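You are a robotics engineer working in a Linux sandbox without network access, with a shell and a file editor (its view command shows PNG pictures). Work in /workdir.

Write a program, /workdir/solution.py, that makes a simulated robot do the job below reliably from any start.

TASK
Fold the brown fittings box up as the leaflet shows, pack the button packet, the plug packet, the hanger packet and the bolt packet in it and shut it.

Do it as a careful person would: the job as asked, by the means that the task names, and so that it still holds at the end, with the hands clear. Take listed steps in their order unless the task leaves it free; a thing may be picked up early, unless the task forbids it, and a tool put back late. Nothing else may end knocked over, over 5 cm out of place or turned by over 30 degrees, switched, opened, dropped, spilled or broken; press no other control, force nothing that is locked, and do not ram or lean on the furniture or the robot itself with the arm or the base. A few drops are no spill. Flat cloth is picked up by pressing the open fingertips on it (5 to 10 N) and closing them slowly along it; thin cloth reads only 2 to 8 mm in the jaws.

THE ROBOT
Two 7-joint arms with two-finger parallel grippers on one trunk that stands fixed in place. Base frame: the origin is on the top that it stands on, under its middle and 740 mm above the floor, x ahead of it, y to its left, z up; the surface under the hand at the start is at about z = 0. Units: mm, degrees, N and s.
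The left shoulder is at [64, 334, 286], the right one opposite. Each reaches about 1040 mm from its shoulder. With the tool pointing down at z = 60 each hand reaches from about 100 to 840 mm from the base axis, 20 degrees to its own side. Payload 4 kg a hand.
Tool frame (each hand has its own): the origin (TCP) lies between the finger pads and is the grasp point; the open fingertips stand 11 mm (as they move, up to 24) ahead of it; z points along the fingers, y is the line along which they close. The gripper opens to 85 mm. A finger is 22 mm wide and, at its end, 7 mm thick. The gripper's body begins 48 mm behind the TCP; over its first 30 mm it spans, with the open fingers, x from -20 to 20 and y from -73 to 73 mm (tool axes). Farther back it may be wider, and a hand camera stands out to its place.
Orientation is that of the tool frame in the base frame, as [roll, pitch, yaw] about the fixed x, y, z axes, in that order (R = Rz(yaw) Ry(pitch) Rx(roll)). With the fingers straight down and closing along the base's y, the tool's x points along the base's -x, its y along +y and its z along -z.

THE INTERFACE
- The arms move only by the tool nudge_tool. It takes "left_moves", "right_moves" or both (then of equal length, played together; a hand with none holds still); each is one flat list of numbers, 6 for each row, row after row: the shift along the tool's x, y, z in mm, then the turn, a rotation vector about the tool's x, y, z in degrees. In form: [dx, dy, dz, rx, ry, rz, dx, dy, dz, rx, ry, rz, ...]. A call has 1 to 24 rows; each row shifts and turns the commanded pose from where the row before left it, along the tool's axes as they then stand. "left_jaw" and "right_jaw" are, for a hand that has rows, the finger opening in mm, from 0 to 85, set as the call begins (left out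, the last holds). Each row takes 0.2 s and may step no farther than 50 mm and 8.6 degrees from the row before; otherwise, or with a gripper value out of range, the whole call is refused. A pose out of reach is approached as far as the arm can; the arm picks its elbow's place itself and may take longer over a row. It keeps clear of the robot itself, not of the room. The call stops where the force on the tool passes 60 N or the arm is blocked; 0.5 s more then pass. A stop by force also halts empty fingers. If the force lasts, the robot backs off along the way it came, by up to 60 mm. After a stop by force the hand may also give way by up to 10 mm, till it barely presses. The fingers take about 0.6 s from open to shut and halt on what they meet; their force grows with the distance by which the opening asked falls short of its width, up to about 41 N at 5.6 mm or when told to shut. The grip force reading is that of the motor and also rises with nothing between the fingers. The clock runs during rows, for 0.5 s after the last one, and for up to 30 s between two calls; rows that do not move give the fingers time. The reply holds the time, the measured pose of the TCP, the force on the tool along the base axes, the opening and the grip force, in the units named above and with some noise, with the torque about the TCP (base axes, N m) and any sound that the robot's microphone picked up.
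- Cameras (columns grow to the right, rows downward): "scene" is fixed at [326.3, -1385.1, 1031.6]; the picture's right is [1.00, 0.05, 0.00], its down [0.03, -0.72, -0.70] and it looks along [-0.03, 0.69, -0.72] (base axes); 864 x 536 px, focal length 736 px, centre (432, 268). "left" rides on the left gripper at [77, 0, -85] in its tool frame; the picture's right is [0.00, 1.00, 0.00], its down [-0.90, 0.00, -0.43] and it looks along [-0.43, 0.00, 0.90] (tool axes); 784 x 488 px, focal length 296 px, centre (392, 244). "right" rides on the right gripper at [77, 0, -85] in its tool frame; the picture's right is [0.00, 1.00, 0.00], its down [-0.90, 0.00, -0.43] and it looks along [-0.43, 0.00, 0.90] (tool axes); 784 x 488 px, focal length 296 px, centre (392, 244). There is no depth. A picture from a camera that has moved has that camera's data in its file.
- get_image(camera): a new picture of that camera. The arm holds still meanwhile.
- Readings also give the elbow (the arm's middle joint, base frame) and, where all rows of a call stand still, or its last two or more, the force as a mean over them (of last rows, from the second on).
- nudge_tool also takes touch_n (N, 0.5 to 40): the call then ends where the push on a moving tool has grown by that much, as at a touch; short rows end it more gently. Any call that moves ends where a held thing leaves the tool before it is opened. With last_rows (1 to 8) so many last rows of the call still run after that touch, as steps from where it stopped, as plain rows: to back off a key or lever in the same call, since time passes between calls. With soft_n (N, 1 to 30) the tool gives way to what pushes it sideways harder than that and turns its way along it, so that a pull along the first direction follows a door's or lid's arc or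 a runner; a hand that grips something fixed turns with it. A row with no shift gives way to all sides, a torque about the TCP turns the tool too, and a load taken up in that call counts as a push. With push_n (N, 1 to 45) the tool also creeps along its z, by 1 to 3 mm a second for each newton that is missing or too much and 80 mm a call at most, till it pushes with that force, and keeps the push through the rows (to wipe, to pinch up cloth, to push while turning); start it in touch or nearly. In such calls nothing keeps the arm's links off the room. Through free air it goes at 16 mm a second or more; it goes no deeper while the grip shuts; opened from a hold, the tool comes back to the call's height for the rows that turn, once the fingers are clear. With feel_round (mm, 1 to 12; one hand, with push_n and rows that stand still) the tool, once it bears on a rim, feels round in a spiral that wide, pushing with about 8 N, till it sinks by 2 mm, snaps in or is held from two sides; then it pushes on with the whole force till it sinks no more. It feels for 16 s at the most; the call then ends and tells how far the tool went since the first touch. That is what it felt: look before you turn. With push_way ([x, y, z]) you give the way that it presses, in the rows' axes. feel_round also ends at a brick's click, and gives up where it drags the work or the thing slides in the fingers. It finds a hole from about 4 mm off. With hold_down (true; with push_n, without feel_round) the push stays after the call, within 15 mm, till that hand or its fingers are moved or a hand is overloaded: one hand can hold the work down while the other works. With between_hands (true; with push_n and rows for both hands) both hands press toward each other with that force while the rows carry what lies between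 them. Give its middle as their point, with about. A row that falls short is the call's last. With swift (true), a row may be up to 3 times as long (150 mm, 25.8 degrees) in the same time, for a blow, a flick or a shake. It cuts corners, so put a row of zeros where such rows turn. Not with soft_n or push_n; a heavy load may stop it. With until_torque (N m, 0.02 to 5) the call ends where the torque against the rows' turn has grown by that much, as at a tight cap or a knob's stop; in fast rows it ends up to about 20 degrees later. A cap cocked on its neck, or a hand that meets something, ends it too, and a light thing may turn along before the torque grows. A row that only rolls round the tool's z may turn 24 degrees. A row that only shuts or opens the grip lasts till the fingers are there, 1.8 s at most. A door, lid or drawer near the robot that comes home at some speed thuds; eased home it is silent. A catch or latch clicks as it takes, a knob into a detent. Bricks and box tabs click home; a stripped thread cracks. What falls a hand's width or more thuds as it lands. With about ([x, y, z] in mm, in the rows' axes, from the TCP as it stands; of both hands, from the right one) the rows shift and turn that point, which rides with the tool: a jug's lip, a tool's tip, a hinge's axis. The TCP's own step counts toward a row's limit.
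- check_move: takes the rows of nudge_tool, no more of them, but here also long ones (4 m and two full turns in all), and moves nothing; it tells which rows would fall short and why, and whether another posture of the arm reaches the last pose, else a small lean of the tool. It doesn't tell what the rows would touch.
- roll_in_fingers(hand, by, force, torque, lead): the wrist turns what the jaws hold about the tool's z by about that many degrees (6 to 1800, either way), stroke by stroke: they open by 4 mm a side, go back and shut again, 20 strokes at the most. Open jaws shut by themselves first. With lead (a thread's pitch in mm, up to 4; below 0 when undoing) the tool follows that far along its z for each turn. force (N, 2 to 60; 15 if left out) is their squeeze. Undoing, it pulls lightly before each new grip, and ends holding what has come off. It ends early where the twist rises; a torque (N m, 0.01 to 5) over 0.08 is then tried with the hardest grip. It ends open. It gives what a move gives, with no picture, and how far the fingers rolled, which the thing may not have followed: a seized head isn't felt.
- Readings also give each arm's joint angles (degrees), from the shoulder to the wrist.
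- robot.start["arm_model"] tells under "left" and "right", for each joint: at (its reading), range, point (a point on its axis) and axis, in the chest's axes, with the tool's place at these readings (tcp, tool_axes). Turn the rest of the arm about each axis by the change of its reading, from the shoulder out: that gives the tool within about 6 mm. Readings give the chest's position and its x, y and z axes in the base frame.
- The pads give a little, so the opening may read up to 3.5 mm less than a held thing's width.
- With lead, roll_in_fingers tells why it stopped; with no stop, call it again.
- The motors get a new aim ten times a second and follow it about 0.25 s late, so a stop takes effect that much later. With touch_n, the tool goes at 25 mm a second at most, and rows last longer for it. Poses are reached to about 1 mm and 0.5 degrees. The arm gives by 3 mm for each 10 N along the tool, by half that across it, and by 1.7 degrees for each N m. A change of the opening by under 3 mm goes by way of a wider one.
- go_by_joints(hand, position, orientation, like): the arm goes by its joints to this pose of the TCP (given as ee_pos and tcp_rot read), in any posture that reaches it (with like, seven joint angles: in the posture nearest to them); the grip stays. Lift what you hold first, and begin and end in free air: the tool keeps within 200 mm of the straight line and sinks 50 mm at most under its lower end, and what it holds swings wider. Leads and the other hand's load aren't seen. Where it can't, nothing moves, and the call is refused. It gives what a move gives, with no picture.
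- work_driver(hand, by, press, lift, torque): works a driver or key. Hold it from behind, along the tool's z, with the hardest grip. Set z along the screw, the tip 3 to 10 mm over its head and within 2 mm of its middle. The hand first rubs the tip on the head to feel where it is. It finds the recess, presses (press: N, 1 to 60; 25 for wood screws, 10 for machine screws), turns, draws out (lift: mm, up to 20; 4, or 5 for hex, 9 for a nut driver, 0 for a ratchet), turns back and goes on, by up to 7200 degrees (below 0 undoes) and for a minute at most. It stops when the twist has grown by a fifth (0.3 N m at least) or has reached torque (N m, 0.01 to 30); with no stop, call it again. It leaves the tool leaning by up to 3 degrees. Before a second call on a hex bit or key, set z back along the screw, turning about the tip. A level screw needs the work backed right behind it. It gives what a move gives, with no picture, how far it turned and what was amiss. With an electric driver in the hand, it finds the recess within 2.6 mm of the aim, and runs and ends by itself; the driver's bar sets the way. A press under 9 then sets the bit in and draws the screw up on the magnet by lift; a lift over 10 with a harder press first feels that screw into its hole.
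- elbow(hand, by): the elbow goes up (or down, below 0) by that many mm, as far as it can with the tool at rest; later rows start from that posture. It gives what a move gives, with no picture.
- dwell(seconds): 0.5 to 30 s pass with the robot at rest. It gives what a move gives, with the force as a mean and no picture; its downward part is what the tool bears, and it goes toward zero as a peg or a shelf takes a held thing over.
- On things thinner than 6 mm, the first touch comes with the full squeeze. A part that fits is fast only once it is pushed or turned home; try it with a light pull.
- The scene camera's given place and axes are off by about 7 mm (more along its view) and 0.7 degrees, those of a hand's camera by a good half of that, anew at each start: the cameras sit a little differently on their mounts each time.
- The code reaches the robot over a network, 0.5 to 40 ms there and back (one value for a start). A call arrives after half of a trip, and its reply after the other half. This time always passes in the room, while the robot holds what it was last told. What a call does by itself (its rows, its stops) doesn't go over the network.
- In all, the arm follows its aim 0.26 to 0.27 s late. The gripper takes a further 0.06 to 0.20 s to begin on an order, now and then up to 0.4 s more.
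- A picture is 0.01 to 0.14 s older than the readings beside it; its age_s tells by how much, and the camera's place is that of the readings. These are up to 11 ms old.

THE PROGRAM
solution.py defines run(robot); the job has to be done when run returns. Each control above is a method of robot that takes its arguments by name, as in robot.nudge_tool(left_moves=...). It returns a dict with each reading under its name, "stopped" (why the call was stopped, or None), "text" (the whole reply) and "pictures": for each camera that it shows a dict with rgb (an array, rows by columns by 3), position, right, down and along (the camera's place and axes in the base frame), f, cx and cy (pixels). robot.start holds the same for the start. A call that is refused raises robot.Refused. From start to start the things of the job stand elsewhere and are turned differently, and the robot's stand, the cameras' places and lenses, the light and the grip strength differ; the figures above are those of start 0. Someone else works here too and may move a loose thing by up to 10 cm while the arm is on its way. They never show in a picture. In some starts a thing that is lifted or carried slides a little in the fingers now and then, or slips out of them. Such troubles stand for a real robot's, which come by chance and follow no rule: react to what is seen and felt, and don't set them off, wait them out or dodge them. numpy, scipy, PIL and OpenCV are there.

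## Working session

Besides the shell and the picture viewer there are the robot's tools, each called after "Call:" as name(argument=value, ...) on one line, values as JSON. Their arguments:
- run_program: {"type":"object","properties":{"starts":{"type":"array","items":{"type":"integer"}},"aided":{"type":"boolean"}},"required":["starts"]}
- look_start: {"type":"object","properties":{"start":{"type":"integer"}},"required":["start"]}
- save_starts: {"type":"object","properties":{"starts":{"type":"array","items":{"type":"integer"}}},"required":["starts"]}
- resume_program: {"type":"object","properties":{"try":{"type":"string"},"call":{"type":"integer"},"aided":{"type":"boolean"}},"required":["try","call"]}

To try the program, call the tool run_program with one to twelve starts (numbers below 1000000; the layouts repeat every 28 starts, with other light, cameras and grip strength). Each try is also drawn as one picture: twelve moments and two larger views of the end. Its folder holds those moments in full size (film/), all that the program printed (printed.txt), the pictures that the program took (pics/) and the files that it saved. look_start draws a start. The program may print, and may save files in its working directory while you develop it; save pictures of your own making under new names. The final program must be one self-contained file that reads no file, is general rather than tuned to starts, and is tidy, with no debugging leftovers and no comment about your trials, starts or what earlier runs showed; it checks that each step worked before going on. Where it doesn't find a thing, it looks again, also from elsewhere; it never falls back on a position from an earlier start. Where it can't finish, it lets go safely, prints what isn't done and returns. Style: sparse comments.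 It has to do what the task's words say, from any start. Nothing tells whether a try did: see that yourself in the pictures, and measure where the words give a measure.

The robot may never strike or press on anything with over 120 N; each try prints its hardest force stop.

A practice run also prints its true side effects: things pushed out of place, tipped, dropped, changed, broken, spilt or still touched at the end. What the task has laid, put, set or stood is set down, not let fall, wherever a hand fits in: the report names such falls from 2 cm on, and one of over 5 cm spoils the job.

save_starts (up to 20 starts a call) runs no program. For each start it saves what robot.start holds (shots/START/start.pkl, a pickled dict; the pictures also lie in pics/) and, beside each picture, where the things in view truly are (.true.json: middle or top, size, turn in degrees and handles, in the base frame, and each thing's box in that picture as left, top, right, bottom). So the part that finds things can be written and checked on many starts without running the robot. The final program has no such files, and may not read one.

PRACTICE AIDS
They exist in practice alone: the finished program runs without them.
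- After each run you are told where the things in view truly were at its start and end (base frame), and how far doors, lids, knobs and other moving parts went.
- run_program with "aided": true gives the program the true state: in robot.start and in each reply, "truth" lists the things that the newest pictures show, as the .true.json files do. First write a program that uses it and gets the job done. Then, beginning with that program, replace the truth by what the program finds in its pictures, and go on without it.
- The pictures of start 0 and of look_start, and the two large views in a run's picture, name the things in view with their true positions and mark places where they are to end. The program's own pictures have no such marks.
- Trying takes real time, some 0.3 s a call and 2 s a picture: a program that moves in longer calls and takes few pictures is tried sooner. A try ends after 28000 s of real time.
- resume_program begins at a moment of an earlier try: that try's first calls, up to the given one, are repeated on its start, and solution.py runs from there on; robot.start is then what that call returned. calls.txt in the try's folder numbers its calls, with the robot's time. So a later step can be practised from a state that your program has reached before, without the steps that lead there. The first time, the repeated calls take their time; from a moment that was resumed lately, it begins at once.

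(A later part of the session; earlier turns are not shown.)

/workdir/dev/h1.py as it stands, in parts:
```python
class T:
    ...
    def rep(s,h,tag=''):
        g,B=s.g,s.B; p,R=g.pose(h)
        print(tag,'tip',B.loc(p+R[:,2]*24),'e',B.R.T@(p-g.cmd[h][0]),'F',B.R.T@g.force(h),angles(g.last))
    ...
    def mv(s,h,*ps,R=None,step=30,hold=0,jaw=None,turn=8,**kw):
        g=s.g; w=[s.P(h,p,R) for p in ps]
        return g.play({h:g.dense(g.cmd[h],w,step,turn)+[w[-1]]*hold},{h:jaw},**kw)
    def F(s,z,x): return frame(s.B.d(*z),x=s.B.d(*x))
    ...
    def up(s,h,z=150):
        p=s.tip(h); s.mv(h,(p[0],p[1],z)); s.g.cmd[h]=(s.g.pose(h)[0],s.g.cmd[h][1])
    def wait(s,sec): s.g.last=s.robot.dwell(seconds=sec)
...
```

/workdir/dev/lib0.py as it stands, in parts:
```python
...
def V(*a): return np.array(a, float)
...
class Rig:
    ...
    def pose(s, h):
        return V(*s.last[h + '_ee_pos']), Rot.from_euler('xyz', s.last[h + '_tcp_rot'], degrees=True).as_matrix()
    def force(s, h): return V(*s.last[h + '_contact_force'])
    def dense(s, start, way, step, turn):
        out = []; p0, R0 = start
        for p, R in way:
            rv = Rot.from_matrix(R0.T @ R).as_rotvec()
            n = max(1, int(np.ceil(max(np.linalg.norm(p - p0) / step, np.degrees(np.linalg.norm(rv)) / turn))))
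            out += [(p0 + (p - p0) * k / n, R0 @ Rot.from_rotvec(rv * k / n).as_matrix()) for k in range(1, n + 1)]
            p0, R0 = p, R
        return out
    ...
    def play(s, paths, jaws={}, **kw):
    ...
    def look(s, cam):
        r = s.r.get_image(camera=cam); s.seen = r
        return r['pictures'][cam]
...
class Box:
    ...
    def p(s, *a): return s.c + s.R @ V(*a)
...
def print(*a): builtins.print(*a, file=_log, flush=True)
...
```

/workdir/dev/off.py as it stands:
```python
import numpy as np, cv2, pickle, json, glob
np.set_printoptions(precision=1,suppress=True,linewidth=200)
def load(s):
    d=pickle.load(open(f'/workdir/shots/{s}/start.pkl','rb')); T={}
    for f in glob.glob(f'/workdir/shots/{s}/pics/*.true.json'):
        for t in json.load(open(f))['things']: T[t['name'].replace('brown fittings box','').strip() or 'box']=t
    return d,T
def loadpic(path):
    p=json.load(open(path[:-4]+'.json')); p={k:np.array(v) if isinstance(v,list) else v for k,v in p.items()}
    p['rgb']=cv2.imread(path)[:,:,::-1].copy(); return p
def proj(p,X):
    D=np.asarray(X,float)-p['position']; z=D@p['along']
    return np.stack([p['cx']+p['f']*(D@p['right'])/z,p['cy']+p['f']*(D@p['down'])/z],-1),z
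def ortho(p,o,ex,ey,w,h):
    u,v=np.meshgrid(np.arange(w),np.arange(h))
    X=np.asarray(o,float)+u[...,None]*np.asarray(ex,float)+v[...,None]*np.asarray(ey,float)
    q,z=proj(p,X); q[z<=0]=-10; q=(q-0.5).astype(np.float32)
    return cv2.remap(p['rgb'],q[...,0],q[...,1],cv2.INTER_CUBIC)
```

```bash
cd /workdir && ./last; ls runs/022*/pics
```

```text
022_start27
0.20583887318006688
press tip [  -0.5 -165.6   -0.2] e [-0.5 -6.4  0. ] F [ -2.2 -11.7   2. ] lfe=87 ls=79 rfe=87 rs=68 box 307 -67 1 -180 0
lift tip [   0.  -162.3   18.1] e [-0.  -6.  -0.3] F [ -2.  -11.7   1.9] fw=1 iw=9 lfe=87 ls=79 rfe=87 rs=68 wt=9 box 307 -67 1 -180 0
lift tip [  -0.  -153.5   33.6] e [-0.1 -4.7  0.7] F [-0.6 -9.8  4. ] iw=17 lfe=87 ls=79 rfe=87 rs=68 wt=21 box 307 -67 1 -180 0
lift tip [  -0.1 -141.5   45.4] e [-0.1 -4.   1.1] F [-0.  -7.6  5.9] iw=30 lfe=87 ls=79 rfe=87 rs=68 wt=26 box 307 -67 1 -180 0
rel tip [  -0.2 -174.6    6.1] e [-0.2  0.2 -0.1] F [ 0.3 -0.3  0. ] iw=11 lfe=87 ls=79 rfe=87 rs=68 wt=8 box 307 -67 1 -180 0
2nd tip [  -0.2 -147.9   30.2] e [-0.2 -3.2  0.3] F [-0.8 -5.9  3. ] fw=1 iw=26 lfe=87 ls=79 rfe=87 rs=68 wt=22 box 307 -67 1 -180 0
up tip [   0.2 -117.5   23. ] e [ 0.2 -1.6  0.8] F [ 0.6 -4.3  1.6] fw=10 iw=33 lfe=87 ls=79 rfe=87 rs=68 wt=36 box 307 -67 1 -180 0
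pinch tip [   0.1 -139.3   22.7] e [0.1 0.1 0.2] F [2.2 1.  0.9] fw=10 iw=36 lfe=87 ls=79 rfe=87 rs=68 wt=37 box 307 -67 1 -180 0
3.2
32 tip [  -0.5 -128.9   48.7] e [-0.6  2.5 -1.9] F [ 1.2  3.8 -7.1] bw=1 fw=36 iw=23 lfe=87 ls=79 rfe=87 rs=68 wt=23 box 307 -67 3 -180 1
62 tip [  -0.6 -111.7   69.8] e [-0.6 -0.2  0.5] F [-0.6  0.5 -6. ] bw=4 fw=56 iw=11 lfe=87 ls=79 rfe=87 rs=68 wt=13 box 307 -67 6 -180 3
90 tip [ -0.6 -88.3  76. ] e [-0.6 -1.5  0.5] F [-2.6 -3.1 -5.7] bw=3 fw=81 iw=-6 lfe=87 ls=79 rfe=87 rs=68 wt=6 box 307 -67 5 -180 3
100 tip [ -0.7 -79.7  74.7] e [-0.7 -2.2  0.1] F [-1.3 -4.1 -6.9] bw=2 fw=90 iw=-13 lfe=90 ls=79 rfe=90 rs=68 wt=4 box 307 -67 5 -180 2
back tip [   0.2 -110.5   69.4] e [0.1 2.3 1. ] F [-0.4  4.4 -7.4] bw=3 fw=57 iw=6 lfe=87 ls=79 rfe=87 rs=68 wt=16 box 307 -67 6 -180 3
free tip [   0.9 -169.7   84.8] e [ 1.   0.9 -1.2] F [ 1.  -0.2  0.1] fw=51 iw=2 lfe=87 ls=79 rfe=87 rs=68 wt=16 box 307 -67 1 -180 0
70 tip [  -0.2 -146.8   89.8] e [-0.1 -0.9  1.8] F [ 1.3 -0.9  4.1] fw=53 iw=8 lfe=87 ls=79 rfe=87 rs=68 wt=23 box 307 -67 1 -180 0
85 tip [  -0.4 -120.5   95.6] e [-0.3  0.3  2. ] F [ 0.3 -0.7  4.5] fw=65 iw=10 lfe=87 ls=79 rfe=87 rs=68 wt=25 box 307 -67 1 -180 0
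10 tip [  -0.7 -102.7   95.1] e [-0.6  0.2  1.8] F [ 0.5 -1.1  2. ] fw=76 iw=12 lfe=87 ls=79 rfe=87 rs=68 wt=27 box 307 -67 1 -180 0
25 tip [ -0.1 -91.6  92.4] e [-0.1  0.5  2.4] F [ 0.7 -0.4  2.9] fw=81 iw=13 lfe=87 ls=79 rfe=87 rs=68 wt=29 box 307 -67 1 -180 0
40 tip [  0.  -83.3  84.5] e [ 0.  -0.5  0.6] F [ 0.6 -0.9  1.9] fw=90 iw=12 lfe=93 ls=79 rfe=98 rs=68 wt=27 box 307 -67 1 -180 0
55 tip [ -0.5 -74.8  77.5] e [-0.4  0.3  1.9] F [ 0.2 -0.9  3.5] fw=93 iw=16 lfe=105 ls=79 rfe=105 rs=70 wt=32 box 307 -67 1 -180 0
70 tip [ -0.8 -68.8  67.8] e [-0.7  1.1  2.1] F [-0.4  0.3  5.3] fw=93 iw=22 lfe=107 ls=79 rfe=112 rs=73 wt=42 box 308 -67 1 -180 0
85 tip [ -0.8 -63.1  60.7] e [-0.8  4.1  6. ] F [ 0.1  1.  11.9] fw=94 iw=34 lfe=108 ls=79 rfe=116 rs=76 wt=42 box 308 -67 1 -180 0
194_scene.json
194_scene.png
225_scene.json
225_scene.png
226_right.json
226_right.png
```

```bash
cd /workdir && cp dev/t1.py dev/t_front.py; grep -n dwell runs/014_start27/calls.txt; cat > dev/t1.py <<'E'
def run(robot):
    t=T(robot); g=t.g; B=t.B; h='right'
    import time
    for k in (30,30,30,60,120):
        t0=time.time()
        for i in range(k//30): t.wait(30)
        print(time.time()-t0)
        t.rep(h,'held'); t.mv(h,(85,-10,37),(100,-10,38),(120,-10,38),step=5); t.rep(h,k)
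        t.mv(h,(100,-10,38),(85,-10,37),(71,-10,28),step=5)
    t.mv(h,(85,-10,37),(100,-10,38),(120,-10,38),step=5); t.rep(h,k)
    t.wait(30); t.wait(30); t.rep(h,'later')
E
cat dev/lib0.py dev/h1.py dev/t1.py > solution.py
```

```text
51:51 86.4 s dwell
61:61 115.2 s dwell
70:70 144.8 s dwell
92:92 206.7 s dwell
101:101 237.6 s dwell
110:110 266.5 s dwell
```

Call:
resume_program(try="014_start27", call=91, aided=true)

```text
start 27: the program ran to its end; ended at 560 s after 23 calls; force stops 0; side effects: fittings box is still touched; picture: runs/023_start27/film.png
truly, at the start (base frame, mm): brown fittings box middle [234.0, 205.0, 2.0], turned -170.0 degrees; button packet middle [348.0, 463.0, 10.0], turned 152.0 degrees; brown fittings box inside top [235.0, 203.0, 3.0], turned -170.0 degrees; plug packet middle [191.0, 644.0, 9.0], turned -29.0 degrees; hanger packet middle [385.0, 687.0, 9.0], turned -126.0 degrees; bolt packet middle [236.0, 515.0, 9.0], turned -16.0 degrees; brown fittings box left lid wing middle [372.0, 11.0, 2.0], turned to 0.0 degrees (shut 90.0, open 0.0); brown fittings box left back ear middle [364.0, 118.0, 2.0], turned to 0.0 degrees (shut 90.0, open 0.0); brown fittings box lid middle [270.0, -3.0, 2.0], turned to 0.0 degrees (shut 90.0, open 0.0); brown fittings box back wall middle [253.0, 98.0, 2.0], turned to -0.0 degrees (shut 90.0, open 0.0); brown fittings box left side middle [346.0, 224.0, 2.0], turned to -0.0 degrees (shut 90.0, open 0.0); brown fittings box lid flap middle [287.0, -100.0, 2.0], turned to 0.0 degrees (shut 90.0, open 0.0); brown fittings box right lid wing middle [170.0, -24.0, 2.0], turned to 0.0 degrees (shut 90.0, open 0.0); brown fittings box right back ear middle [141.0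, 80.0, 2.0], turned to 0.0 degrees (shut 90.0, open 0.0); brown fittings box left front ear middle [328.0, 330.0, 2.0], turned to -0.0 degrees (shut 90.0, open 0.0); brown fittings box right side middle [123.0, 186.0, 2.0], turned to -0.0 degrees (shut 90.0, open 0.0)
truly, at the end (base frame, mm): brown fittings box middle [277.0, 82.0, 1.0], turned -170.0 degrees; button packet middle [348.0, 463.0, 10.0], turned 152.0 degrees; plug packet middle [191.0, 644.0, 9.0], turned -29.0 degrees; hanger packet middle [385.0, 687.0, 9.0], turned -126.0 degrees; bolt packet middle [236.0, 515.0, 9.0], turned -16.0 degrees; brown fittings box right side middle [188.0, 66.0, 28.0], turned to 81.1 degrees (shut 90.0, open 0.0); brown fittings box left side middle [372.0, 98.0, 26.0], turned to 69.1 degrees (shut 90.0, open 0.0); brown fittings box left front ear middle [331.0, 172.0, 37.0], turned to 86.7 degrees (shut 90.0, open 0.0); brown fittings box left back ear middle [359.0, 15.0, 37.0], turned to 87.2 degrees (shut 90.0, open 0.0); brown fittings box front wall middle [258.0, 188.0, 2.0], turned to 0.1 degrees (shut 90.0, open 0.0); brown fittings box right front ear middle [168.0, 171.0, 28.0], turned to -1.3 degrees (shut 90.0, open 0.0); brown fittings box right back ear middle [206.0, -40.0, 28.0], turned to -1.3 degrees (shut 90.0, open 0.0); brown fittings box back wall middle [296.0, -25.0, 2.0], turned to 0.1 degrees (shut 90.0, open 0.0); brown fittings box wall top middle [253.0, 218.0, 2.0], turned to -0.0 degrees (shut 90.0, open 0.0); brown fittings box inner wall middle [248.0, 247.0, 2.0], turned to -0.0 degrees (shut 90.0, open 0.0); brown fittings box lid middle [314.0, -126.0, 2.0], turned to -0.1 degrees (shut 90.0, open 0.0)
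truly, parts that move: brown fittings box left lid wing turns from 90 (shut) to 0 (open) degrees: 0 at the start, 0 to 0 on the way, 0 at the end; brown fittings box left back ear turns from 90 (shut) to 0 (open) degrees: 0 at the start, 0 to 87.6 on the way, 87.2 at the end; brown fittings box lid turns from 90 (shut) to 0 (open) degrees: 0 at the start, -0.1 to 0 on the way, -0.1 at the end; brown fittings box back wall turns from 90 (shut) to 0 (open) degrees: -0 at the start, -0 to 0.1 on the way, 0.1 at the end; brown fittings box left side turns from 90 (shut) to 0 (open) degrees: -0 at the start, -0 to 69.1 on the way, 69.1 at the end; brown fittings box lid flap turns from 90 (shut) to 0 (open) degrees: 0 at the start, 0 to 0 on the way, 0 at the end; brown fittings box right lid wing turns from 90 (shut) to 0 (open) degrees: 0 at the start, 0 to 0 on the way, 0 at the end; brown fittings box right back ear turns from 90 (shut) to 0 (open) degrees: 0 at the start, -3.9 to 0.2 on the way, -1.3 at the end
```

```bash
cd /workdir && ./last
```

```text
023_start27
31.273638010025024
held tip [ 73.4 -11.3  29.6] e [-1.1  0.1 -0.7] F [1.3 1.  2.1] lbe=88 lfe=87 ls=69 rs=132 box 274 82 1 -170 0
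30 tip [119.5  -9.1  35.9] e [-0.5  0.9 -2.1] F [ 0.8  0.2 -0.4] lbe=88 lfe=87 ls=69 rs=79 box 274 82 1 -170 0
31.03266215324402
held tip [72.  -9.5 27.1] e [ 1.   0.4 -0.9] F [3.6 0.1 2.7] lbe=88 lfe=87 ls=69 rbe=-3 rfe=-3 rs=136 box 275 82 1 -170 0
30 tip [120.3  -9.5  35.9] e [ 0.3  0.4 -2.1] F [ 0.  -0.3 -0.1] lbe=88 lfe=87 ls=69 rbe=-1 rfe=-1 rs=81 box 275 82 1 -170 0
35.5691294670105
held tip [ 70.  -10.7  28. ] e [-0.8 -0.7  0. ] F [ 3.6 -0.4  2.8] lbe=87 lfe=87 ls=69 rbe=-4 rfe=-4 rs=136 box 276 82 1 -170 0
30 tip [118.3 -10.   35.4] e [-1.7 -0.  -2.6] F [-0.3  0.5 -1. ] lbe=87 lfe=87 ls=69 rbe=-1 rfe=-1 rs=81 box 276 82 1 -170 0
65.49968600273132
held tip [69.9 -9.8 27.4] e [-1.   0.2 -0.6] F [3.3 0.5 2.6] lbe=87 lfe=87 ls=69 rbe=-3 rfe=-3 rs=136 box 276 82 1 -170 0
60 tip [119.6  -8.9  36.1] e [-0.4  1.1 -1.9] F [0.9 0.3 0.4] lbe=87 lfe=87 ls=69 rbe=-1 rfe=-1 rs=81 box 276 82 1 -170 0
115.47972416877747
held tip [71.1 -9.1 26.9] e [ 0.1  0.9 -1.1] F [ 1.9 -0.1  2. ] lbe=87 lfe=87 ls=69 rbe=-1 rfe=-1 rs=135 box 277 82 1 -170 0
120 tip [118.7  -9.   35.7] e [-1.2  1.  -2.3] F [-0.3 -0.2 -0.4] lbe=87 lfe=87 ls=69 rbe=-1 rfe=-1 rs=81 box 277 82 1 -170 0
120 tip [120.1  -9.7  35.9] e [ 0.1  0.3 -2.1] F [0.3 0.5 0.5] lbe=87 lfe=87 ls=69 rbe=-1 rfe=-1 rs=81 box 277 82 1 -170 0
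later tip [120.1  -9.8  35.7] e [ 0.1  0.2 -2.3] F [ 0.3 -0.1  0. ] lbe=87 lfe=87 ls=69 rbe=-1 rfe=-1 rs=81 box 277 82 1 -170 0
```

```bash
cd /workdir
cat > crop <<'E'
#!/usr/bin/env python3
# crop  file:x0,y0,x1,y1 ...  -> pics/v.png (side by side, height 480)
import sys,glob
from PIL import Image
ims=[]
for a in sys.argv[1:]:
    f,_,b=a.partition(':'); im=Image.open(sorted(glob.glob('/workdir/runs/'+f))[-1]).convert('RGB')
    if b: im=im.crop(tuple(map(int,b.split(','))))
    H=440; ims.append(im.resize((im.width*H//im.height,H),Image.LANCZOS))
rows=[[]]
for im in ims:
    if sum(i.width for i in rows[-1])+im.width>1450: rows.append([])
    rows[-1].append(im)
W=Image.new('RGB',(max(sum(i.width for i in r) for r in rows),H*len(rows)))
for j,r in enumerate(rows):
    x=0
    for im in r: W.paste(im,(x,j*H)); x+=im.width
W.save('/workdir/pics/v.png')
E
chmod +x crop; ./crop '022*/pics/225_scene.png' '022*/pics/226_right.png'
```

```text
(no output)
```

View /workdir/pics/v.png

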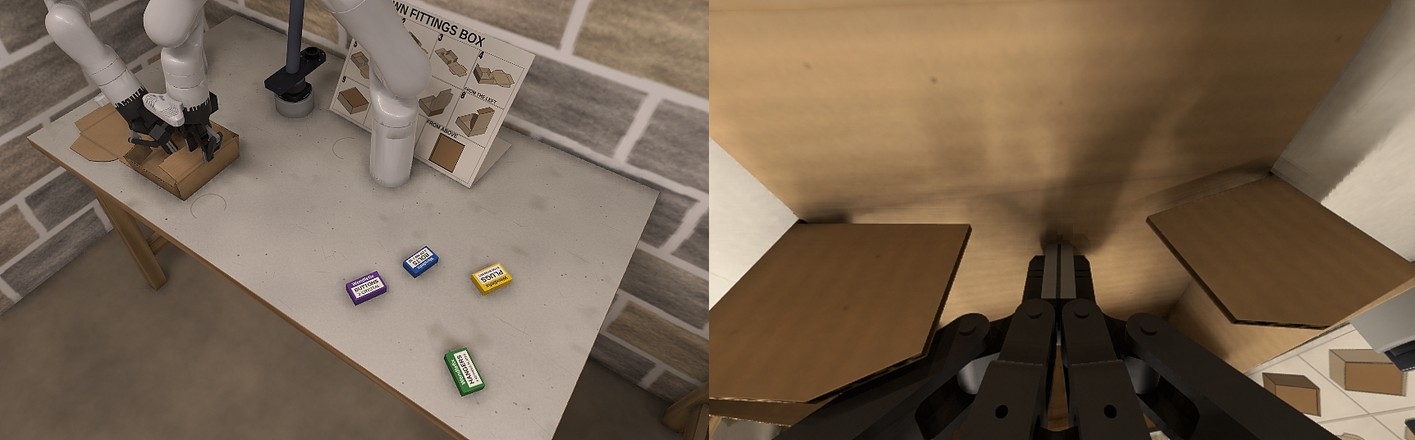

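```bash
cd /workdir && cat > dev/t1.py <<'E'
cs=lambda a:np.cos(np.radians(a)); sn=lambda a:np.sin(np.radians(a))
def run(robot):
    t=T(robot); g=t.g; B=t.B; h='right'; r=42
    for a in (140,146,152,158,164,170):
        t.mv(h,(86.5+r*cs(a)+1.5*sn(a)+11,-10,1.5+r*sn(a)-1.5*cs(a)),step=3,hold=2); t.rep(h,a)
        if np.linalg.norm(g.force(h))>25: break
    t.mv(h,(85,-10,37),(100,-10,38),(120,-10,38),step=8); t.rep(h,'rel')
    t.mv(h,(85,-10,37),step=8); t.wait(5); t.rep(h,'held');t.mv(h,(120,-10,38),step=8); t.rep(h,'rel')
E
cat dev/lib0.py dev/h1.py dev/t1.py > solution.py
```

```text
(no output)
```

Call:
resume_program(try="014_start27", call=91, aided=true)

```text
start 27: the program ran to its end; ended at 209 s after 10 calls; force stops 0; side effects: fittings box is still touched; picture: runs/024_start27/film.png
truly, at the start (base frame, mm): brown fittings box middle [234.0, 205.0, 2.0], turned -170.0 degrees; button packet middle [348.0, 463.0, 10.0], turned 152.0 degrees; brown fittings box inside top [235.0, 203.0, 3.0], turned -170.0 degrees; plug packet middle [191.0, 644.0, 9.0], turned -29.0 degrees; hanger packet middle [385.0, 687.0, 9.0], turned -126.0 degrees; bolt packet middle [236.0, 515.0, 9.0], turned -16.0 degrees; brown fittings box left lid wing middle [372.0, 11.0, 2.0], turned to 0.0 degrees (shut 90.0, open 0.0); brown fittings box left back ear middle [364.0, 118.0, 2.0], turned to 0.0 degrees (shut 90.0, open 0.0); brown fittings box lid middle [270.0, -3.0, 2.0], turned to 0.0 degrees (shut 90.0, open 0.0); brown fittings box back wall middle [253.0, 98.0, 2.0], turned to -0.0 degrees (shut 90.0, open 0.0); brown fittings box left side middle [346.0, 224.0, 2.0], turned to -0.0 degrees (shut 90.0, open 0.0); brown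 fittings box lid flap middle [287.0, -100.0, 2.0], turned to 0.0 degrees (shut 90.0, open 0.0); brown fittings box right lid wing middle [170.0, -24.0, 2.0], turned to 0.0 degrees (shut 90.0, open 0.0); brown fittings box right back ear middle [141.0, 80.0, 2.0], turned to 0.0 degrees (shut 90.0, open 0.0); brown fittings box left front ear middle [328.0, 330.0, 2.0], turned to -0.0 degrees (shut 90.0, open 0.0); brown fittings box right side middle [123.0, 186.0, 2.0], turned to -0.0 degrees (shut 90.0, open 0.0)
truly, at the end (base frame, mm): brown fittings box middle [275.0, 83.0, 1.0], turned -170.0 degrees; button packet middle [348.0, 463.0, 10.0], turned 152.0 degrees; brown fittings box inside top [275.0, 81.0, 3.0], turned -170.0 degrees; plug packet middle [191.0, 644.0, 9.0], turned -29.0 degrees; hanger packet middle [385.0, 687.0, 9.0], turned -126.0 degrees; bolt packet middle [236.0, 515.0, 9.0], turned -16.0 degrees; brown fittings box right side middle [187.0, 67.0, 28.0], turned to 85.3 degrees (shut 90.0, open 0.0); brown fittings box left side middle [369.0, 100.0, 26.0], turned to 69.0 degrees (shut 90.0, open 0.0); brown fittings box left front ear middle [328.0, 173.0, 37.0], turned to 87.0 degrees (shut 90.0, open 0.0); brown fittings box left back ear middle [356.0, 17.0, 37.0], turned to 87.5 degrees (shut 90.0, open 0.0); brown fittings box right front ear middle [159.0, 169.0, 27.0], turned to -17.7 degrees (shut 90.0, open 0.0); brown fittings box front wall middle [255.0, 189.0, 2.0], turned to 0.0 degrees (shut 90.0, open 0.0); brown fittings box right back ear middle [198.0, -39.0, 27.0], turned to -17.6 degrees (shut 90.0, open 0.0); brown fittings box back wall middle [294.0, -24.0, 2.0], turned to 0.1 degrees (shut 90.0, open 0.0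); brown fittings box wall top middle [250.0, 219.0, 2.0], turned to -0.0 degrees (shut 90.0, open 0.0); brown fittings box inner wall middle [244.0, 247.0, 2.0], turned to -0.0 degrees (shut 90.0, open 0.0)
truly, parts that move: brown fittings box left lid wing turns from 90 (shut) to 0 (open) degrees: 0 at the start, 0 to 0 on the way, 0 at the end; brown fittings box left back ear turns from 90 (shut) to 0 (open) degrees: 0 at the start, 0 to 87.5 on the way, 87.5 at the end; brown fittings box lid turns from 90 (shut) to 0 (open) degrees: 0 at the start, -0.1 to 0 on the way, -0.1 at the end; brown fittings box back wall turns from 90 (shut) to 0 (open) degrees: -0 at the start, -0 to 0.2 on the way, 0.1 at the end; brown fittings box left side turns from 90 (shut) to 0 (open) degrees: -0 at the start, -0 to 69 on the way, 69 at the end; brown fittings box lid flap turns from 90 (shut) to 0 (open) degrees: 0 at the start, 0 to 0 on the way, 0 at the end; brown fittings box right lid wing turns from 90 (shut) to 0 (open) degrees: 0 at the start, 0 to 0 on the way, 0 at the end; brown fittings box right back ear turns from 90 (shut) to 0 (open) degrees: 0 at the start, -40 to 0.2 on the way, -17.6 at the end
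```

```bash
cd /workdir && ./last
```

```text
024_start27
140 tip [ 70.1 -10.6  28.3] e [ 3.9 -0.7 -1.4] F [ 9.1 -0.7  3.8] lbe=88 lfe=87 ls=69 rbe=-5 rfe=-5 rs=137 box 274 83 1 -170 0
146 tip [ 68.3 -10.6  27.2] e [ 5.1 -0.7  0.9] F [11.4 -0.4  7.4] lbe=88 lfe=87 ls=69 rbe=-11 rfe=-11 rs=140 box 274 83 1 -170 0
152 tip [ 66.6 -10.7  25.5] e [ 6.  -0.7  3. ] F [14.9  0.5 11.4] lbe=88 lfe=87 ls=69 rbe=-18 rfe=-18 rs=143 box 274 83 1 -170 0
158 tip [ 65.  -10.5  23.5] e [ 6.6 -0.5  4.9] F [16.4  2.3 15.6] lbe=88 lfe=87 ls=69 rbe=-28 rfe=-28 rs=147 box 274 83 1 -170 0
164 tip [ 63.5 -10.7  21.3] e [ 7.  -0.8  6.8] F [17.5  5.  19.7] lbe=88 lfe=87 ls=69 rbe=-40 rfe=-40 rs=150 box 274 83 1 -170 0
rel tip [119.4 -10.4  36.4] e [-0.5 -0.5 -1.6] F [-0.2  0.2  0. ] lbe=88 lfe=87 ls=69 rbe=-18 rfe=-18 rs=85 box 274 83 1 -170 0
held tip [83.3 -9.1 34.9] e [-1.6  0.8 -2.1] F [0.9 0.3 0.3] lbe=88 lfe=87 ls=69 rbe=-18 rfe=-18 rs=114 box 275 83 1 -170 0
rel tip [118.3  -9.9  35.5] e [-1.6 -0.  -2.5] F [ 0.3 -0.7  0.3] lbe=88 lfe=87 ls=69 rbe=-18 rfe=-18 rs=85 box 275 83 1 -170 0
```

```bash
cd /workdir && cat > dev/t1.py <<'E'
def tipz(w): return 11+np.sqrt(57.5**2-(w/2-5.7)**2)-44
cs=lambda a:np.cos(np.radians(a)); sn=lambda a:np.sin(np.radians(a))
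def run(robot):
    global angles
    t=T(robot); g=t.g; B=t.B; an=angles; angles=lambda r:' '.join(w for w in an(r).split() if w[:3] not in('lbe','rbe'))
    h='left'; R=t.F((0,.2,-1),(-1,0,0)); Rb=B.R.T@R; ey=Rb[:,1]*np.sign(Rb[1,1])
    def O(y,z,w=50): return V(0,y,z)+ey*w/2+Rb[:,2]*(24-tipz(w))
    def I(y,z,w): return V(0,y,z)-ey*w/2+Rb[:,2]*(24-tipz(w))
    w=46
    t.mv(h,I(-47,70,w),R=R,jaw=w,step=3,hold=2); t.rep(h,'0')
    for y,z in ((-44,62),(-42,56),(-40,48),(-39,40),(-38,32),(-38,26)):
        t.mv(h,I(y,z,w),step=3); t.rep(h,z)
        if g.force(h)[2]>30: break
    g.look('scene'); g.look(h)
    if g.force(h)[2]>30: return
    for w,z in ((36,14),(26,11),(18,10),(12,10),(0,10)):
        t.mv(h,O(-83,z,max(w,10)),jaw=w,step=3,hold=2); t.rep(h,w); print(g.last['left_gripper_width'])
    t.mv(h,O(-83,10,10),jaw=40,hold=3); t.mv(h,O(-83,90,10)); t.rep(h,'free')
    g.look('scene'); g.look(h)
E
cat dev/lib0.py dev/h1.py dev/t1.py > solution.py; tail -3 runs/022_start27/calls.txt
```

```text
179 410.6 s nudge_tool
180 410.6 s get_image
181 410.6 s get_image
```

Call:
resume_program(try="022_start27", call=179, aided=true)

```text
start 27: the program ran to its end; ended at 418 s after 8 calls; force stops 0; side effects: fittings box is still touched; fittings box front is still touched; fittings box inner is still touched; picture: runs/025_start27/film.png
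truly, at the start (base frame, mm): brown fittings box middle [234.0, 205.0, 2.0], turned -170.0 degrees; button packet middle [348.0, 463.0, 10.0], turned 152.0 degrees; brown fittings box inside top [235.0, 203.0, 3.0], turned -170.0 degrees; plug packet middle [191.0, 644.0, 9.0], turned -29.0 degrees; hanger packet middle [385.0, 687.0, 9.0], turned -126.0 degrees; bolt packet middle [236.0, 515.0, 9.0], turned -16.0 degrees; brown fittings box left lid wing middle [372.0, 11.0, 2.0], turned to 0.0 degrees (shut 90.0, open 0.0); brown fittings box left back ear middle [364.0, 118.0, 2.0], turned to 0.0 degrees (shut 90.0, open 0.0); brown fittings box lid middle [270.0, -3.0, 2.0], turned to 0.0 degrees (shut 90.0, open 0.0); brown fittings box back wall middle [253.0, 98.0, 2.0], turned to -0.0 degrees (shut 90.0, open 0.0); brown fittings box left side middle [346.0, 224.0, 2.0], turned to -0.0 degrees (shut 90.0, open 0.0); brown fittings box lid flap middle [287.0, -100.0, 2.0], turned to 0.0 degrees (shut 90.0, open 0.0); brown fittings box right lid wing middle [170.0, -24.0, 2.0], turned to 0.0 degrees (shut 90.0, open 0.0); brown fittings box right back ear middle [141.0, 80.0, 2.0], turned to 0.0 degrees (shut 90.0, open 0.0); brown fittings box left front ear middle [328.0, 330.0, 2.0], turned to -0.0 degrees (shut 90.0, open 0.0); brown fittings box right side middle [123.0, 186.0, 2.0], turned to -0.0 degrees (shut 90.0, open 0.0)
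truly, at the end (base frame, mm): brown fittings box middle [308.0, -67.0, 1.0], turned -180.0 degrees; button packet middle [348.0, 463.0, 10.0], turned 152.0 degrees; plug packet middle [191.0, 644.0, 9.0], turned -29.0 degrees; hanger packet middle [385.0, 687.0, 9.0], turned -126.0 degrees; bolt packet middle [236.0, 515.0, 9.0], turned -16.0 degrees; brown fittings box inner wall middle [307.0, -17.0, 58.0], turned to 65.9 degrees (shut 90.0, open 0.0); brown fittings box wall top middle [307.0, 11.0, 58.0], turned to 26.3 degrees (shut 90.0, open 0.0); brown fittings box front wall middle [307.0, 14.0, 28.0], turned to 92.6 degrees (shut 90.0, open 0.0); brown fittings box back wall middle [308.0, -175.0, 2.0], turned to 0.3 degrees (shut 90.0, open 0.0); brown fittings box left back ear middle [370.0, -146.0, 32.0], turned to 87.3 degrees (shut 90.0, open 0.0); brown fittings box right back ear middle [246.0, -146.0, 32.0], turned to 89.5 degrees (shut 90.0, open 0.0); brown fittings box left front ear middle [370.0, 4.0, 32.0], turned to 104.8 degrees (shut 90.0, open 0.0); brown fittings box left side middle [399.0, -66.0, 28.0], turned to 80.3 degrees (shut 90.0, open 0.0); brown fittings box right side middle [217.0, -67.0, 28.0], turned to 80.5 degrees (shut 90.0, open 0.0); brown fittings box lid middle [309.0, -278.0, 2.0], turned to -0.3 degrees (shut 90.0, open 0.0); brown fittings box left lid wing middle [412.0, -281.0, 2.0], turned to 0.0 degrees (shut 90.0, open 0.0)
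truly, parts that move: brown fittings box left lid wing turns from 90 (shut) to 0 (open) degrees: 0 at the start, 0 to 0 on the way, 0 at the end; brown fittings box left back ear turns from 90 (shut) to 0 (open) degrees: 0 at the start, 0 to 87.4 on the way, 87.3 at the end; brown fittings box lid turns from 90 (shut) to 0 (open) degrees: 0 at the start, -0.3 to 0 on the way, -0.3 at the end; brown fittings box back wall turns from 90 (shut) to 0 (open) degrees: -0 at the start, -0 to 3.5 on the way, 0.3 at the end; brown fittings box left side turns from 90 (shut) to 0 (open) degrees: -0 at the start, -0 to 80.3 on the way, 80.3 at the end; brown fittings box lid flap turns from 90 (shut) to 0 (open) degrees: 0 at the start, 0 to 0 on the way, 0 at the end; brown fittings box right lid wing turns from 90 (shut) to 0 (open) degrees: 0 at the start, 0 to 0 on the way, 0 at the end; brown fittings box right back ear turns from 90 (shut) to 0 (open) degrees: 0 at the start, 0 to 89.6 on the way, 89.5 at the end
```

```bash
cd /workdir && ./last; ls runs/025*/pics
```

```text
025_start27
0 tip [  0.1 -71.4  59.6] e [-0.  -2.1 -3.7] F [-0.6  1.1  5.6] fw=91 iw=33 lfe=104 ls=79 rfe=111 rs=76 wt=44 box 308 -67 1 -180 0
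62 tip [ -0.3 -66.9  56.7] e [-0.3 -0.8  1.3] F [ 0.7 -0.4 14.7] fw=93 iw=35 lfe=107 ls=80 rfe=115 rs=77 wt=43 box 308 -67 1 -180 0
56 tip [ -0.3 -61.6  52.8] e [-0.3  2.2  3.4] F [ 2.8  4.1 18.9] fw=93 iw=45 lfe=107 ls=80 rfe=116 rs=78 wt=38 box 308 -67 1 -180 0
48 tip [ -0.3 -57.4  48. ] e [-0.2  4.2  6.5] F [ 2.5  6.2 24.5] fw=93 iw=60 lfe=106 ls=80 rfe=115 rs=80 wt=30 box 308 -67 1 -180 0
40 tip [ -0.5 -56.5  44.8] e [-0.3  4.5 11.4] F [ 5.   4.9 35.9] fw=93 iw=66 lfe=105 ls=80 rfe=115 rs=80 wt=26 box 308 -67 1 -180 0
226_scene.json
226_scene.png
232_scene.json
232_scene.png
233_left.json
233_left.png
```

```bash
cd /workdir && ./crop '025*/pics/232_scene.png:100,80,340,270' '025*/pics/233_left.png'; python - <<'E'
import sys; sys.path.insert(0,'dev')
from off import *
d,T=load(0)
for n in ('left front ear','left side','front wall','wall top','inner wall'): print(T[n])
E
```

```text
{'name': 'brown fittings box left front ear', 'centre': [235.0, -592.0, 2.0], 'handles': [[260.0, -597.0, 2.0]], 'moves': 'turns', 'axis': [-0.6, -0.8, 0.0], 'pivot': [211.0, -575.0, 2.0], 'now': -0.0, 'shut_open': [90.0, 0.0]}
{'name': 'brown fittings box left side', 'centre': [149.0, -527.0, 2.0], 'moves': 'turns', 'axis': [-0.8, 0.6, 0.0], 'pivot': [165.0, -506.0, 2.0], 'now': -0.0, 'shut_open': [90.0, 0.0]}
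{'name': 'brown fittings box front wall', 'centre': [303.0, -501.0, 2.0], 'moves': 'turns', 'axis': [-0.6, -0.8, 0.0], 'pivot': [282.0, -485.0, 2.0], 'now': -0.0, 'shut_open': [90.0, 0.0], 'box': [0, 41, 11, 97]}
{'name': 'brown fittings box wall top', 'centre': [327.0, -519.0, 2.0], 'moves': 'turns', 'axis': [-0.6, -0.8, 0.0], 'pivot': [324.0, -517.0, 2.0], 'now': -0.0, 'shut_open': [90.0, 0.0]}
{'name': 'brown fittings box inner wall', 'centre': [351.0, -537.0, 2.0], 'handles': [[365.0, -548.0, 2.0]], 'moves': 'turns', 'axis': [-0.6, -0.8, 0.0], 'pivot': [330.0, -521.0, 2.0], 'now': -0.0, 'shut_open': [90.0, 0.0]}
```

View /workdir/pics/v.png

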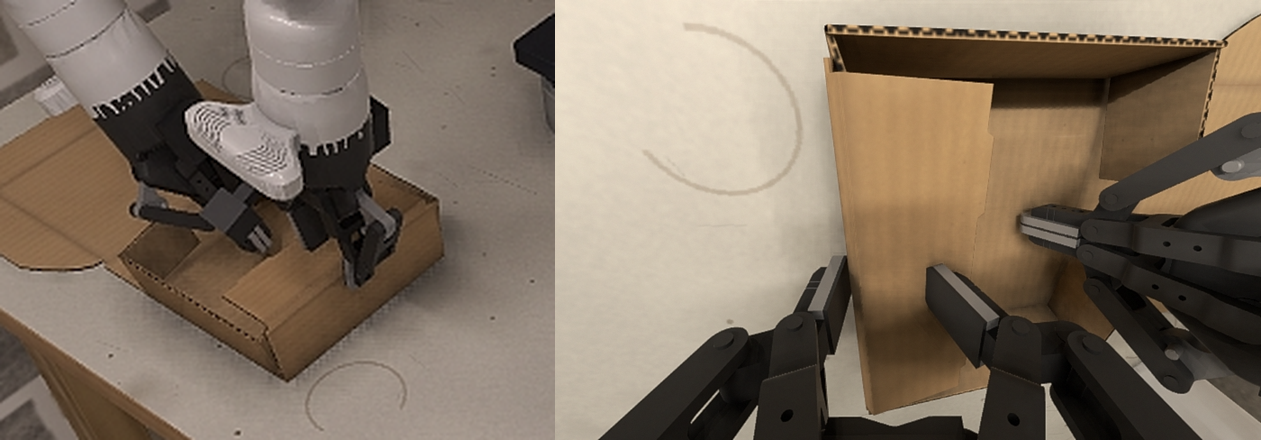

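```bash
cd /workdir
python - <<'E'
import sys; sys.path.insert(0,'dev')
from off import *
d,T=load(0)
print([n for n in T if 'handles' in T[n]], list(T))
d,T=load(27)
print([n for n in T if 'handles' in T[n]])
E
cat > dev/t1.py <<'E'
def tipz(w): return 11+np.sqrt(57.5**2-(w/2-5.7)**2)-44
cs=lambda a:np.cos(np.radians(a)); sn=lambda a:np.sin(np.radians(a))
def run(robot):
    global angles
    t=T(robot); g=t.g; B=t.B; an=angles; angles=lambda r:' '.join(w for w in an(r).split() if w[:3] not in('lbe','rbe'))
    h='left'; t.up(h,60)
    def O(y,z,w=50,a=7,k=1):
        R=t.F((0,sn(a),-cs(a)),(-1,0,0)); return (B.p(0,y,z)+B.d(0,cs(a),sn(a))*k*w/2-R[:,2]*tipz(w),R)
    def I(y,z,w=50,a=7): return O(y,z,w,a,-1)
    def mv(*w,step=30,hold=0,jaw=None,**kw): return g.play({h:g.dense(g.cmd[h],w,step,8)+[w[-1]]*hold},{h:jaw},**kw)
    mv(O(-200,40),O(-200,8),jaw=50); mv(O(-200,-8),step=2,touch_n=2); z0=(g.pose(h)[0]-O(-200,0)[0])[2]
    mv(O(-192,z0-.5),O(-187,z0-.5),O(-184,z0-.5),*[O(-135-49*cs(a),z0+53*sn(a)) for a in (0,3,8,14,20,26,32,38,44,50,56)]); t.rep(h,'lift')
    mv(O(-185,35),O(-200,20),O(-200,6),step=12); t.rep(h,'rel')
    mv(*[O(-135-54*cs(a),57*sn(a)-14) for a in (20,30,40,50)],*[O(-137-42*cs(a),5+42*sn(a)) for a in (70,90,110,125,140,150)],step=10,hold=5); t.rep(h,'2nd')
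    mv(O(-120,42),O(-141,45),O(-145,22,a=0),step=12); t.rep(h,'up')
    mv(O(-141,22,3,0),jaw=0,step=8,hold=2); t.rep(h,'pinch'); print(g.last['left_gripper_width'])
    arc=lambda aa:[O(-141+53*(1-cs(a)),20+51*sn(a),3,0) for a in aa]
    mv(*arc((10,20,32,44,56,68,78,88)),hold=3); t.rep(h,'raised')
    mv(*arc((75,60))); g.play({h:[g.cmd[h]]*2},{h:50})
    mv(I(-90,116,a=10),I(-140,116,a=20),I(-140,85,a=20)); t.rep(h,'free')
    for y,z in ((-105,82),(-80,66),(-60,65),(-45,65),(-39,62),(-39,54),(-39,46)):
        mv(I(y,z,a=20),step=6); t.rep(h,y)
    if g.force(h)[2]>15: g.look(h); return
    for w,z,a in ((50,22,10),(50,16,0),(38,12,0),(26,10,0),(18,10,0),(12,10,0),(0,10,0)):
        mv(O(-85,z,max(w,10),a),jaw=w,step=4,hold=2); t.rep(h,w); print(g.last['left_gripper_width'])
        if g.force(h)[2]>25: g.look(h); return
    mv(O(-85,10,10,0),jaw=40,hold=3); mv(O(-85,90,10,0)); t.rep(h,'free')
    g.look('scene'); g.look(h)
E
cat dev/lib0.py dev/h1.py dev/t1.py > solution.py
```

```text
['inner wall', 'right front ear', 'left front ear', 'right back ear'] ['box', 'button packet', 'inside', 'plug packet', 'hanger packet', 'bolt packet', 'box leaflet', 'inner wall', 'wall top', 'front wall', 'right front ear', 'left front ear', 'right side', 'right back ear', 'left side']
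['left lid wing', 'left back ear', 'lid flap', 'right lid wing', 'right back ear', 'left front ear']
```

Call:
resume_program(try="016_start27", call=150, aided=true)

```text
start 27: the program ran to its end; ended at 395 s after 22 calls; force stops 0; side effects: fittings box is still touched; fittings box front is still touched; fittings box inner is still touched; picture: runs/026_start27/film.png
truly, at the start (base frame, mm): brown fittings box middle [234.0, 205.0, 2.0], turned -170.0 degrees; button packet middle [348.0, 463.0, 10.0], turned 152.0 degrees; brown fittings box inside top [235.0, 203.0, 3.0], turned -170.0 degrees; plug packet middle [191.0, 644.0, 9.0], turned -29.0 degrees; hanger packet middle [385.0, 687.0, 9.0], turned -126.0 degrees; bolt packet middle [236.0, 515.0, 9.0], turned -16.0 degrees; brown fittings box left lid wing middle [372.0, 11.0, 2.0], turned to 0.0 degrees (shut 90.0, open 0.0); brown fittings box left back ear middle [364.0, 118.0, 2.0], turned to 0.0 degrees (shut 90.0, open 0.0); brown fittings box lid middle [270.0, -3.0, 2.0], turned to 0.0 degrees (shut 90.0, open 0.0); brown fittings box back wall middle [253.0, 98.0, 2.0], turned to -0.0 degrees (shut 90.0, open 0.0); brown fittings box left side middle [346.0, 224.0, 2.0], turned to -0.0 degrees (shut 90.0, open 0.0); brown fittings box lid flap middle [287.0, -100.0, 2.0], turned to 0.0 degrees (shut 90.0, open 0.0); brown fittings box right lid wing middle [170.0, -24.0, 2.0], turned to 0.0 degrees (shut 90.0, open 0.0); brown fittings box right back ear middle [141.0, 80.0, 2.0], turned to 0.0 degrees (shut 90.0, open 0.0); brown fittings box left front ear middle [328.0, 330.0, 2.0], turned to -0.0 degrees (shut 90.0, open 0.0); brown fittings box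 right side middle [123.0, 186.0, 2.0], turned to -0.0 degrees (shut 90.0, open 0.0)
truly, at the end (base frame, mm): brown fittings box middle [307.0, -67.0, 1.0], turned -180.0 degrees; button packet middle [348.0, 463.0, 10.0], turned 152.0 degrees; plug packet middle [191.0, 644.0, 9.0], turned -29.0 degrees; hanger packet middle [385.0, 687.0, 9.0], turned -126.0 degrees; bolt packet middle [236.0, 515.0, 9.0], turned -16.0 degrees; brown fittings box inner wall middle [307.0, -19.0, 54.0], turned to 25.3 degrees (shut 90.0, open 0.0); brown fittings box wall top middle [307.0, 10.0, 56.0], turned to 69.0 degrees (shut 90.0, open 0.0); brown fittings box front wall middle [307.0, 14.0, 28.0], turned to 91.6 degrees (shut 90.0, open 0.0); brown fittings box left back ear middle [366.0, -146.0, 29.0], turned to 87.4 degrees (shut 90.0, open 0.0); brown fittings box back wall middle [308.0, -175.0, 2.0], turned to 0.4 degrees (shut 90.0, open 0.0); brown fittings box right back ear middle [251.0, -146.0, 28.0], turned to 89.5 degrees (shut 90.0, open 0.0); brown fittings box left front ear middle [370.0, -5.0, 29.0], turned to 125.0 degrees (shut 90.0, open 0.0); brown fittings box right front ear middle [237.0, -13.0, 28.0], turned to 145.8 degrees (shut 90.0, open 0.0); brown fittings box left side middle [395.0, -66.0, 28.0], turned to 88.4 degrees (shut 90.0, open 0.0); brown fittings box right side middle [221.0, -67.0, 28.0], turned to 90.4 degrees (shut 90.0, open 0.0); brown fittings box lid middle [309.0, -278.0, 2.0], turned to -0.4 degrees (shut 90.0, open 0.0)
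truly, parts that move: brown fittings box left lid wing turns from 90 (shut) to 0 (open) degrees: 0 at the start, 0 to 0 on the way, 0 at the end; brown fittings box left back ear turns from 90 (shut) to 0 (open) degrees: 0 at the start, 0 to 87.4 on the way, 87.4 at the end; brown fittings box lid turns from 90 (shut) to 0 (open) degrees: 0 at the start, -0.4 to 0 on the way, -0.4 at the end; brown fittings box back wall turns from 90 (shut) to 0 (open) degrees: -0 at the start, -0 to 0.4 on the way, 0.4 at the end; brown fittings box left side turns from 90 (shut) to 0 (open) degrees: -0 at the start, -0 to 88.4 on the way, 88.4 at the end; brown fittings box lid flap turns from 90 (shut) to 0 (open) degrees: 0 at the start, 0 to 0 on the way, 0 at the end; brown fittings box right lid wing turns from 90 (shut) to 0 (open) degrees: 0 at the start, 0 to 0 on the way, 0 at the end; brown fittings box right back ear turns from 90 (shut) to 0 (open) degrees: 0 at the start, 0 to 89.6 on the way, 89.5 at the end
```

```bash
cd /workdir && ./last; ls runs/026*/pics
```

```text
026_start27
lift tip [   1.4 -142.3   45.2] e [ 1.4 -4.7  0.9] F [-0.2 -7.9  5.2] iw=22 lfe=87 ls=79 rfe=87 rs=68 wt=33 box 307 -67 1 -179 0
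rel tip [  -0.1 -174.4    6.8] e [-0.1  0.5  0.6] F [-0.8 -0.6  0.9] iw=6 lfe=87 ls=79 rfe=87 rs=68 wt=11 box 307 -67 1 -179 0
2nd tip [  1.2 -76.2  27.4] e [ 1.2 -0.6  1.1] F [-0.1 -1.3  2.2] fw=3 iw=18 lfe=87 ls=79 rfe=87 rs=68 wt=128 box 307 -67 1 -179 0
up tip [   0.2 -120.    19.4] e [0.2 0.1 0.3] F [-0.  -1.1 -0.2] iw=9 lfe=87 ls=79 rfe=87 rs=68 wt=73 box 307 -67 1 -179 0
pinch tip [   0.1 -136.5   22.9] e [0.1 2.7 0.6] F [0.6 4.7 0.6] iw=13 lfe=87 ls=79 rfe=87 rs=68 wt=76 box 307 -67 1 -180 0
3.1
raised tip [ -0.2 -90.   74.7] e [-0.2 -1.4  3.4] F [-0.6 -4.1  6.7] fw=79 iw=-9 lfe=87 ls=79 rfe=87 rs=68 wt=21 box 307 -67 1 -180 0
free tip [   1.6 -161.7   74.1] e [1.6 0.8 0.4] F [-0.1  0.3 -0.2] fw=38 iw=-1 lfe=87 ls=79 rfe=87 rs=68 wt=46 box 307 -67 1 -180 0
-105 tip [   1.1 -127.2   71.2] e [1.1 0.3 0.5] F [-0.5  0.8  1.1] fw=44 iw=2 lfe=87 ls=79 rfe=87 rs=68 wt=70 box 307 -67 1 -180 0
-80 tip [   0.9 -102.2   56.4] e [0.9 0.3 1.6] F [-0.  -1.1  2. ] fw=51 iw=4 lfe=87 ls=79 rfe=90 rs=68 wt=93 box 307 -67 1 -180 0
-60 tip [  0.6 -82.2  54.5] e [0.6 0.4 0.7] F [-1.3 -0.7  1. ] fw=68 iw=4 lfe=100 ls=80 rfe=114 rs=71 wt=90 box 307 -67 1 -180 0
-45 tip [  1.3 -67.8  54.2] e [ 1.3 -0.2  0.5] F [ 0.4 -2.6  2.9] fw=78 iw=4 lfe=108 ls=81 rfe=121 rs=74 wt=85 box 307 -67 1 -180 0
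-39 tip [  0.9 -61.5  52.2] e [0.9 0.  1.5] F [ 0.7 -2.3  3.5] fw=85 iw=4 lfe=114 ls=82 rfe=127 rs=77 wt=81 box 307 -67 1 -180 0
-39 tip [  1.  -58.5  47.9] e [1.1 2.7 5.1] F [ 0.3  2.4 10. ] fw=89 iw=5 lfe=120 ls=84 rfe=135 rs=80 wt=80 box 307 -67 1 -180 0
STOP stopped in row 2 (left hand): the held thing left the tool; the commanded pose is now the measured one
-39 tip [  0.7 -56.5  44. ] e [0. 0. 0.] F [ 1.  -2.7  3. ] fw=92 iw=8 lfe=125 ls=87 rfe=142 rs=86 wt=81 box 307 -67 1 -180 0
50 tip [  0.5 -53.4  40.8] e [ 0.7  5.3 17. ] F [ 8.6 -2.8 39.2] fw=92 iw=25 lfe=125 ls=88 rfe=146 rs=90 wt=69 box 307 -67 1 -180 0
57.6
194_scene.json
194_scene.png
216_left.json
216_left.png
```

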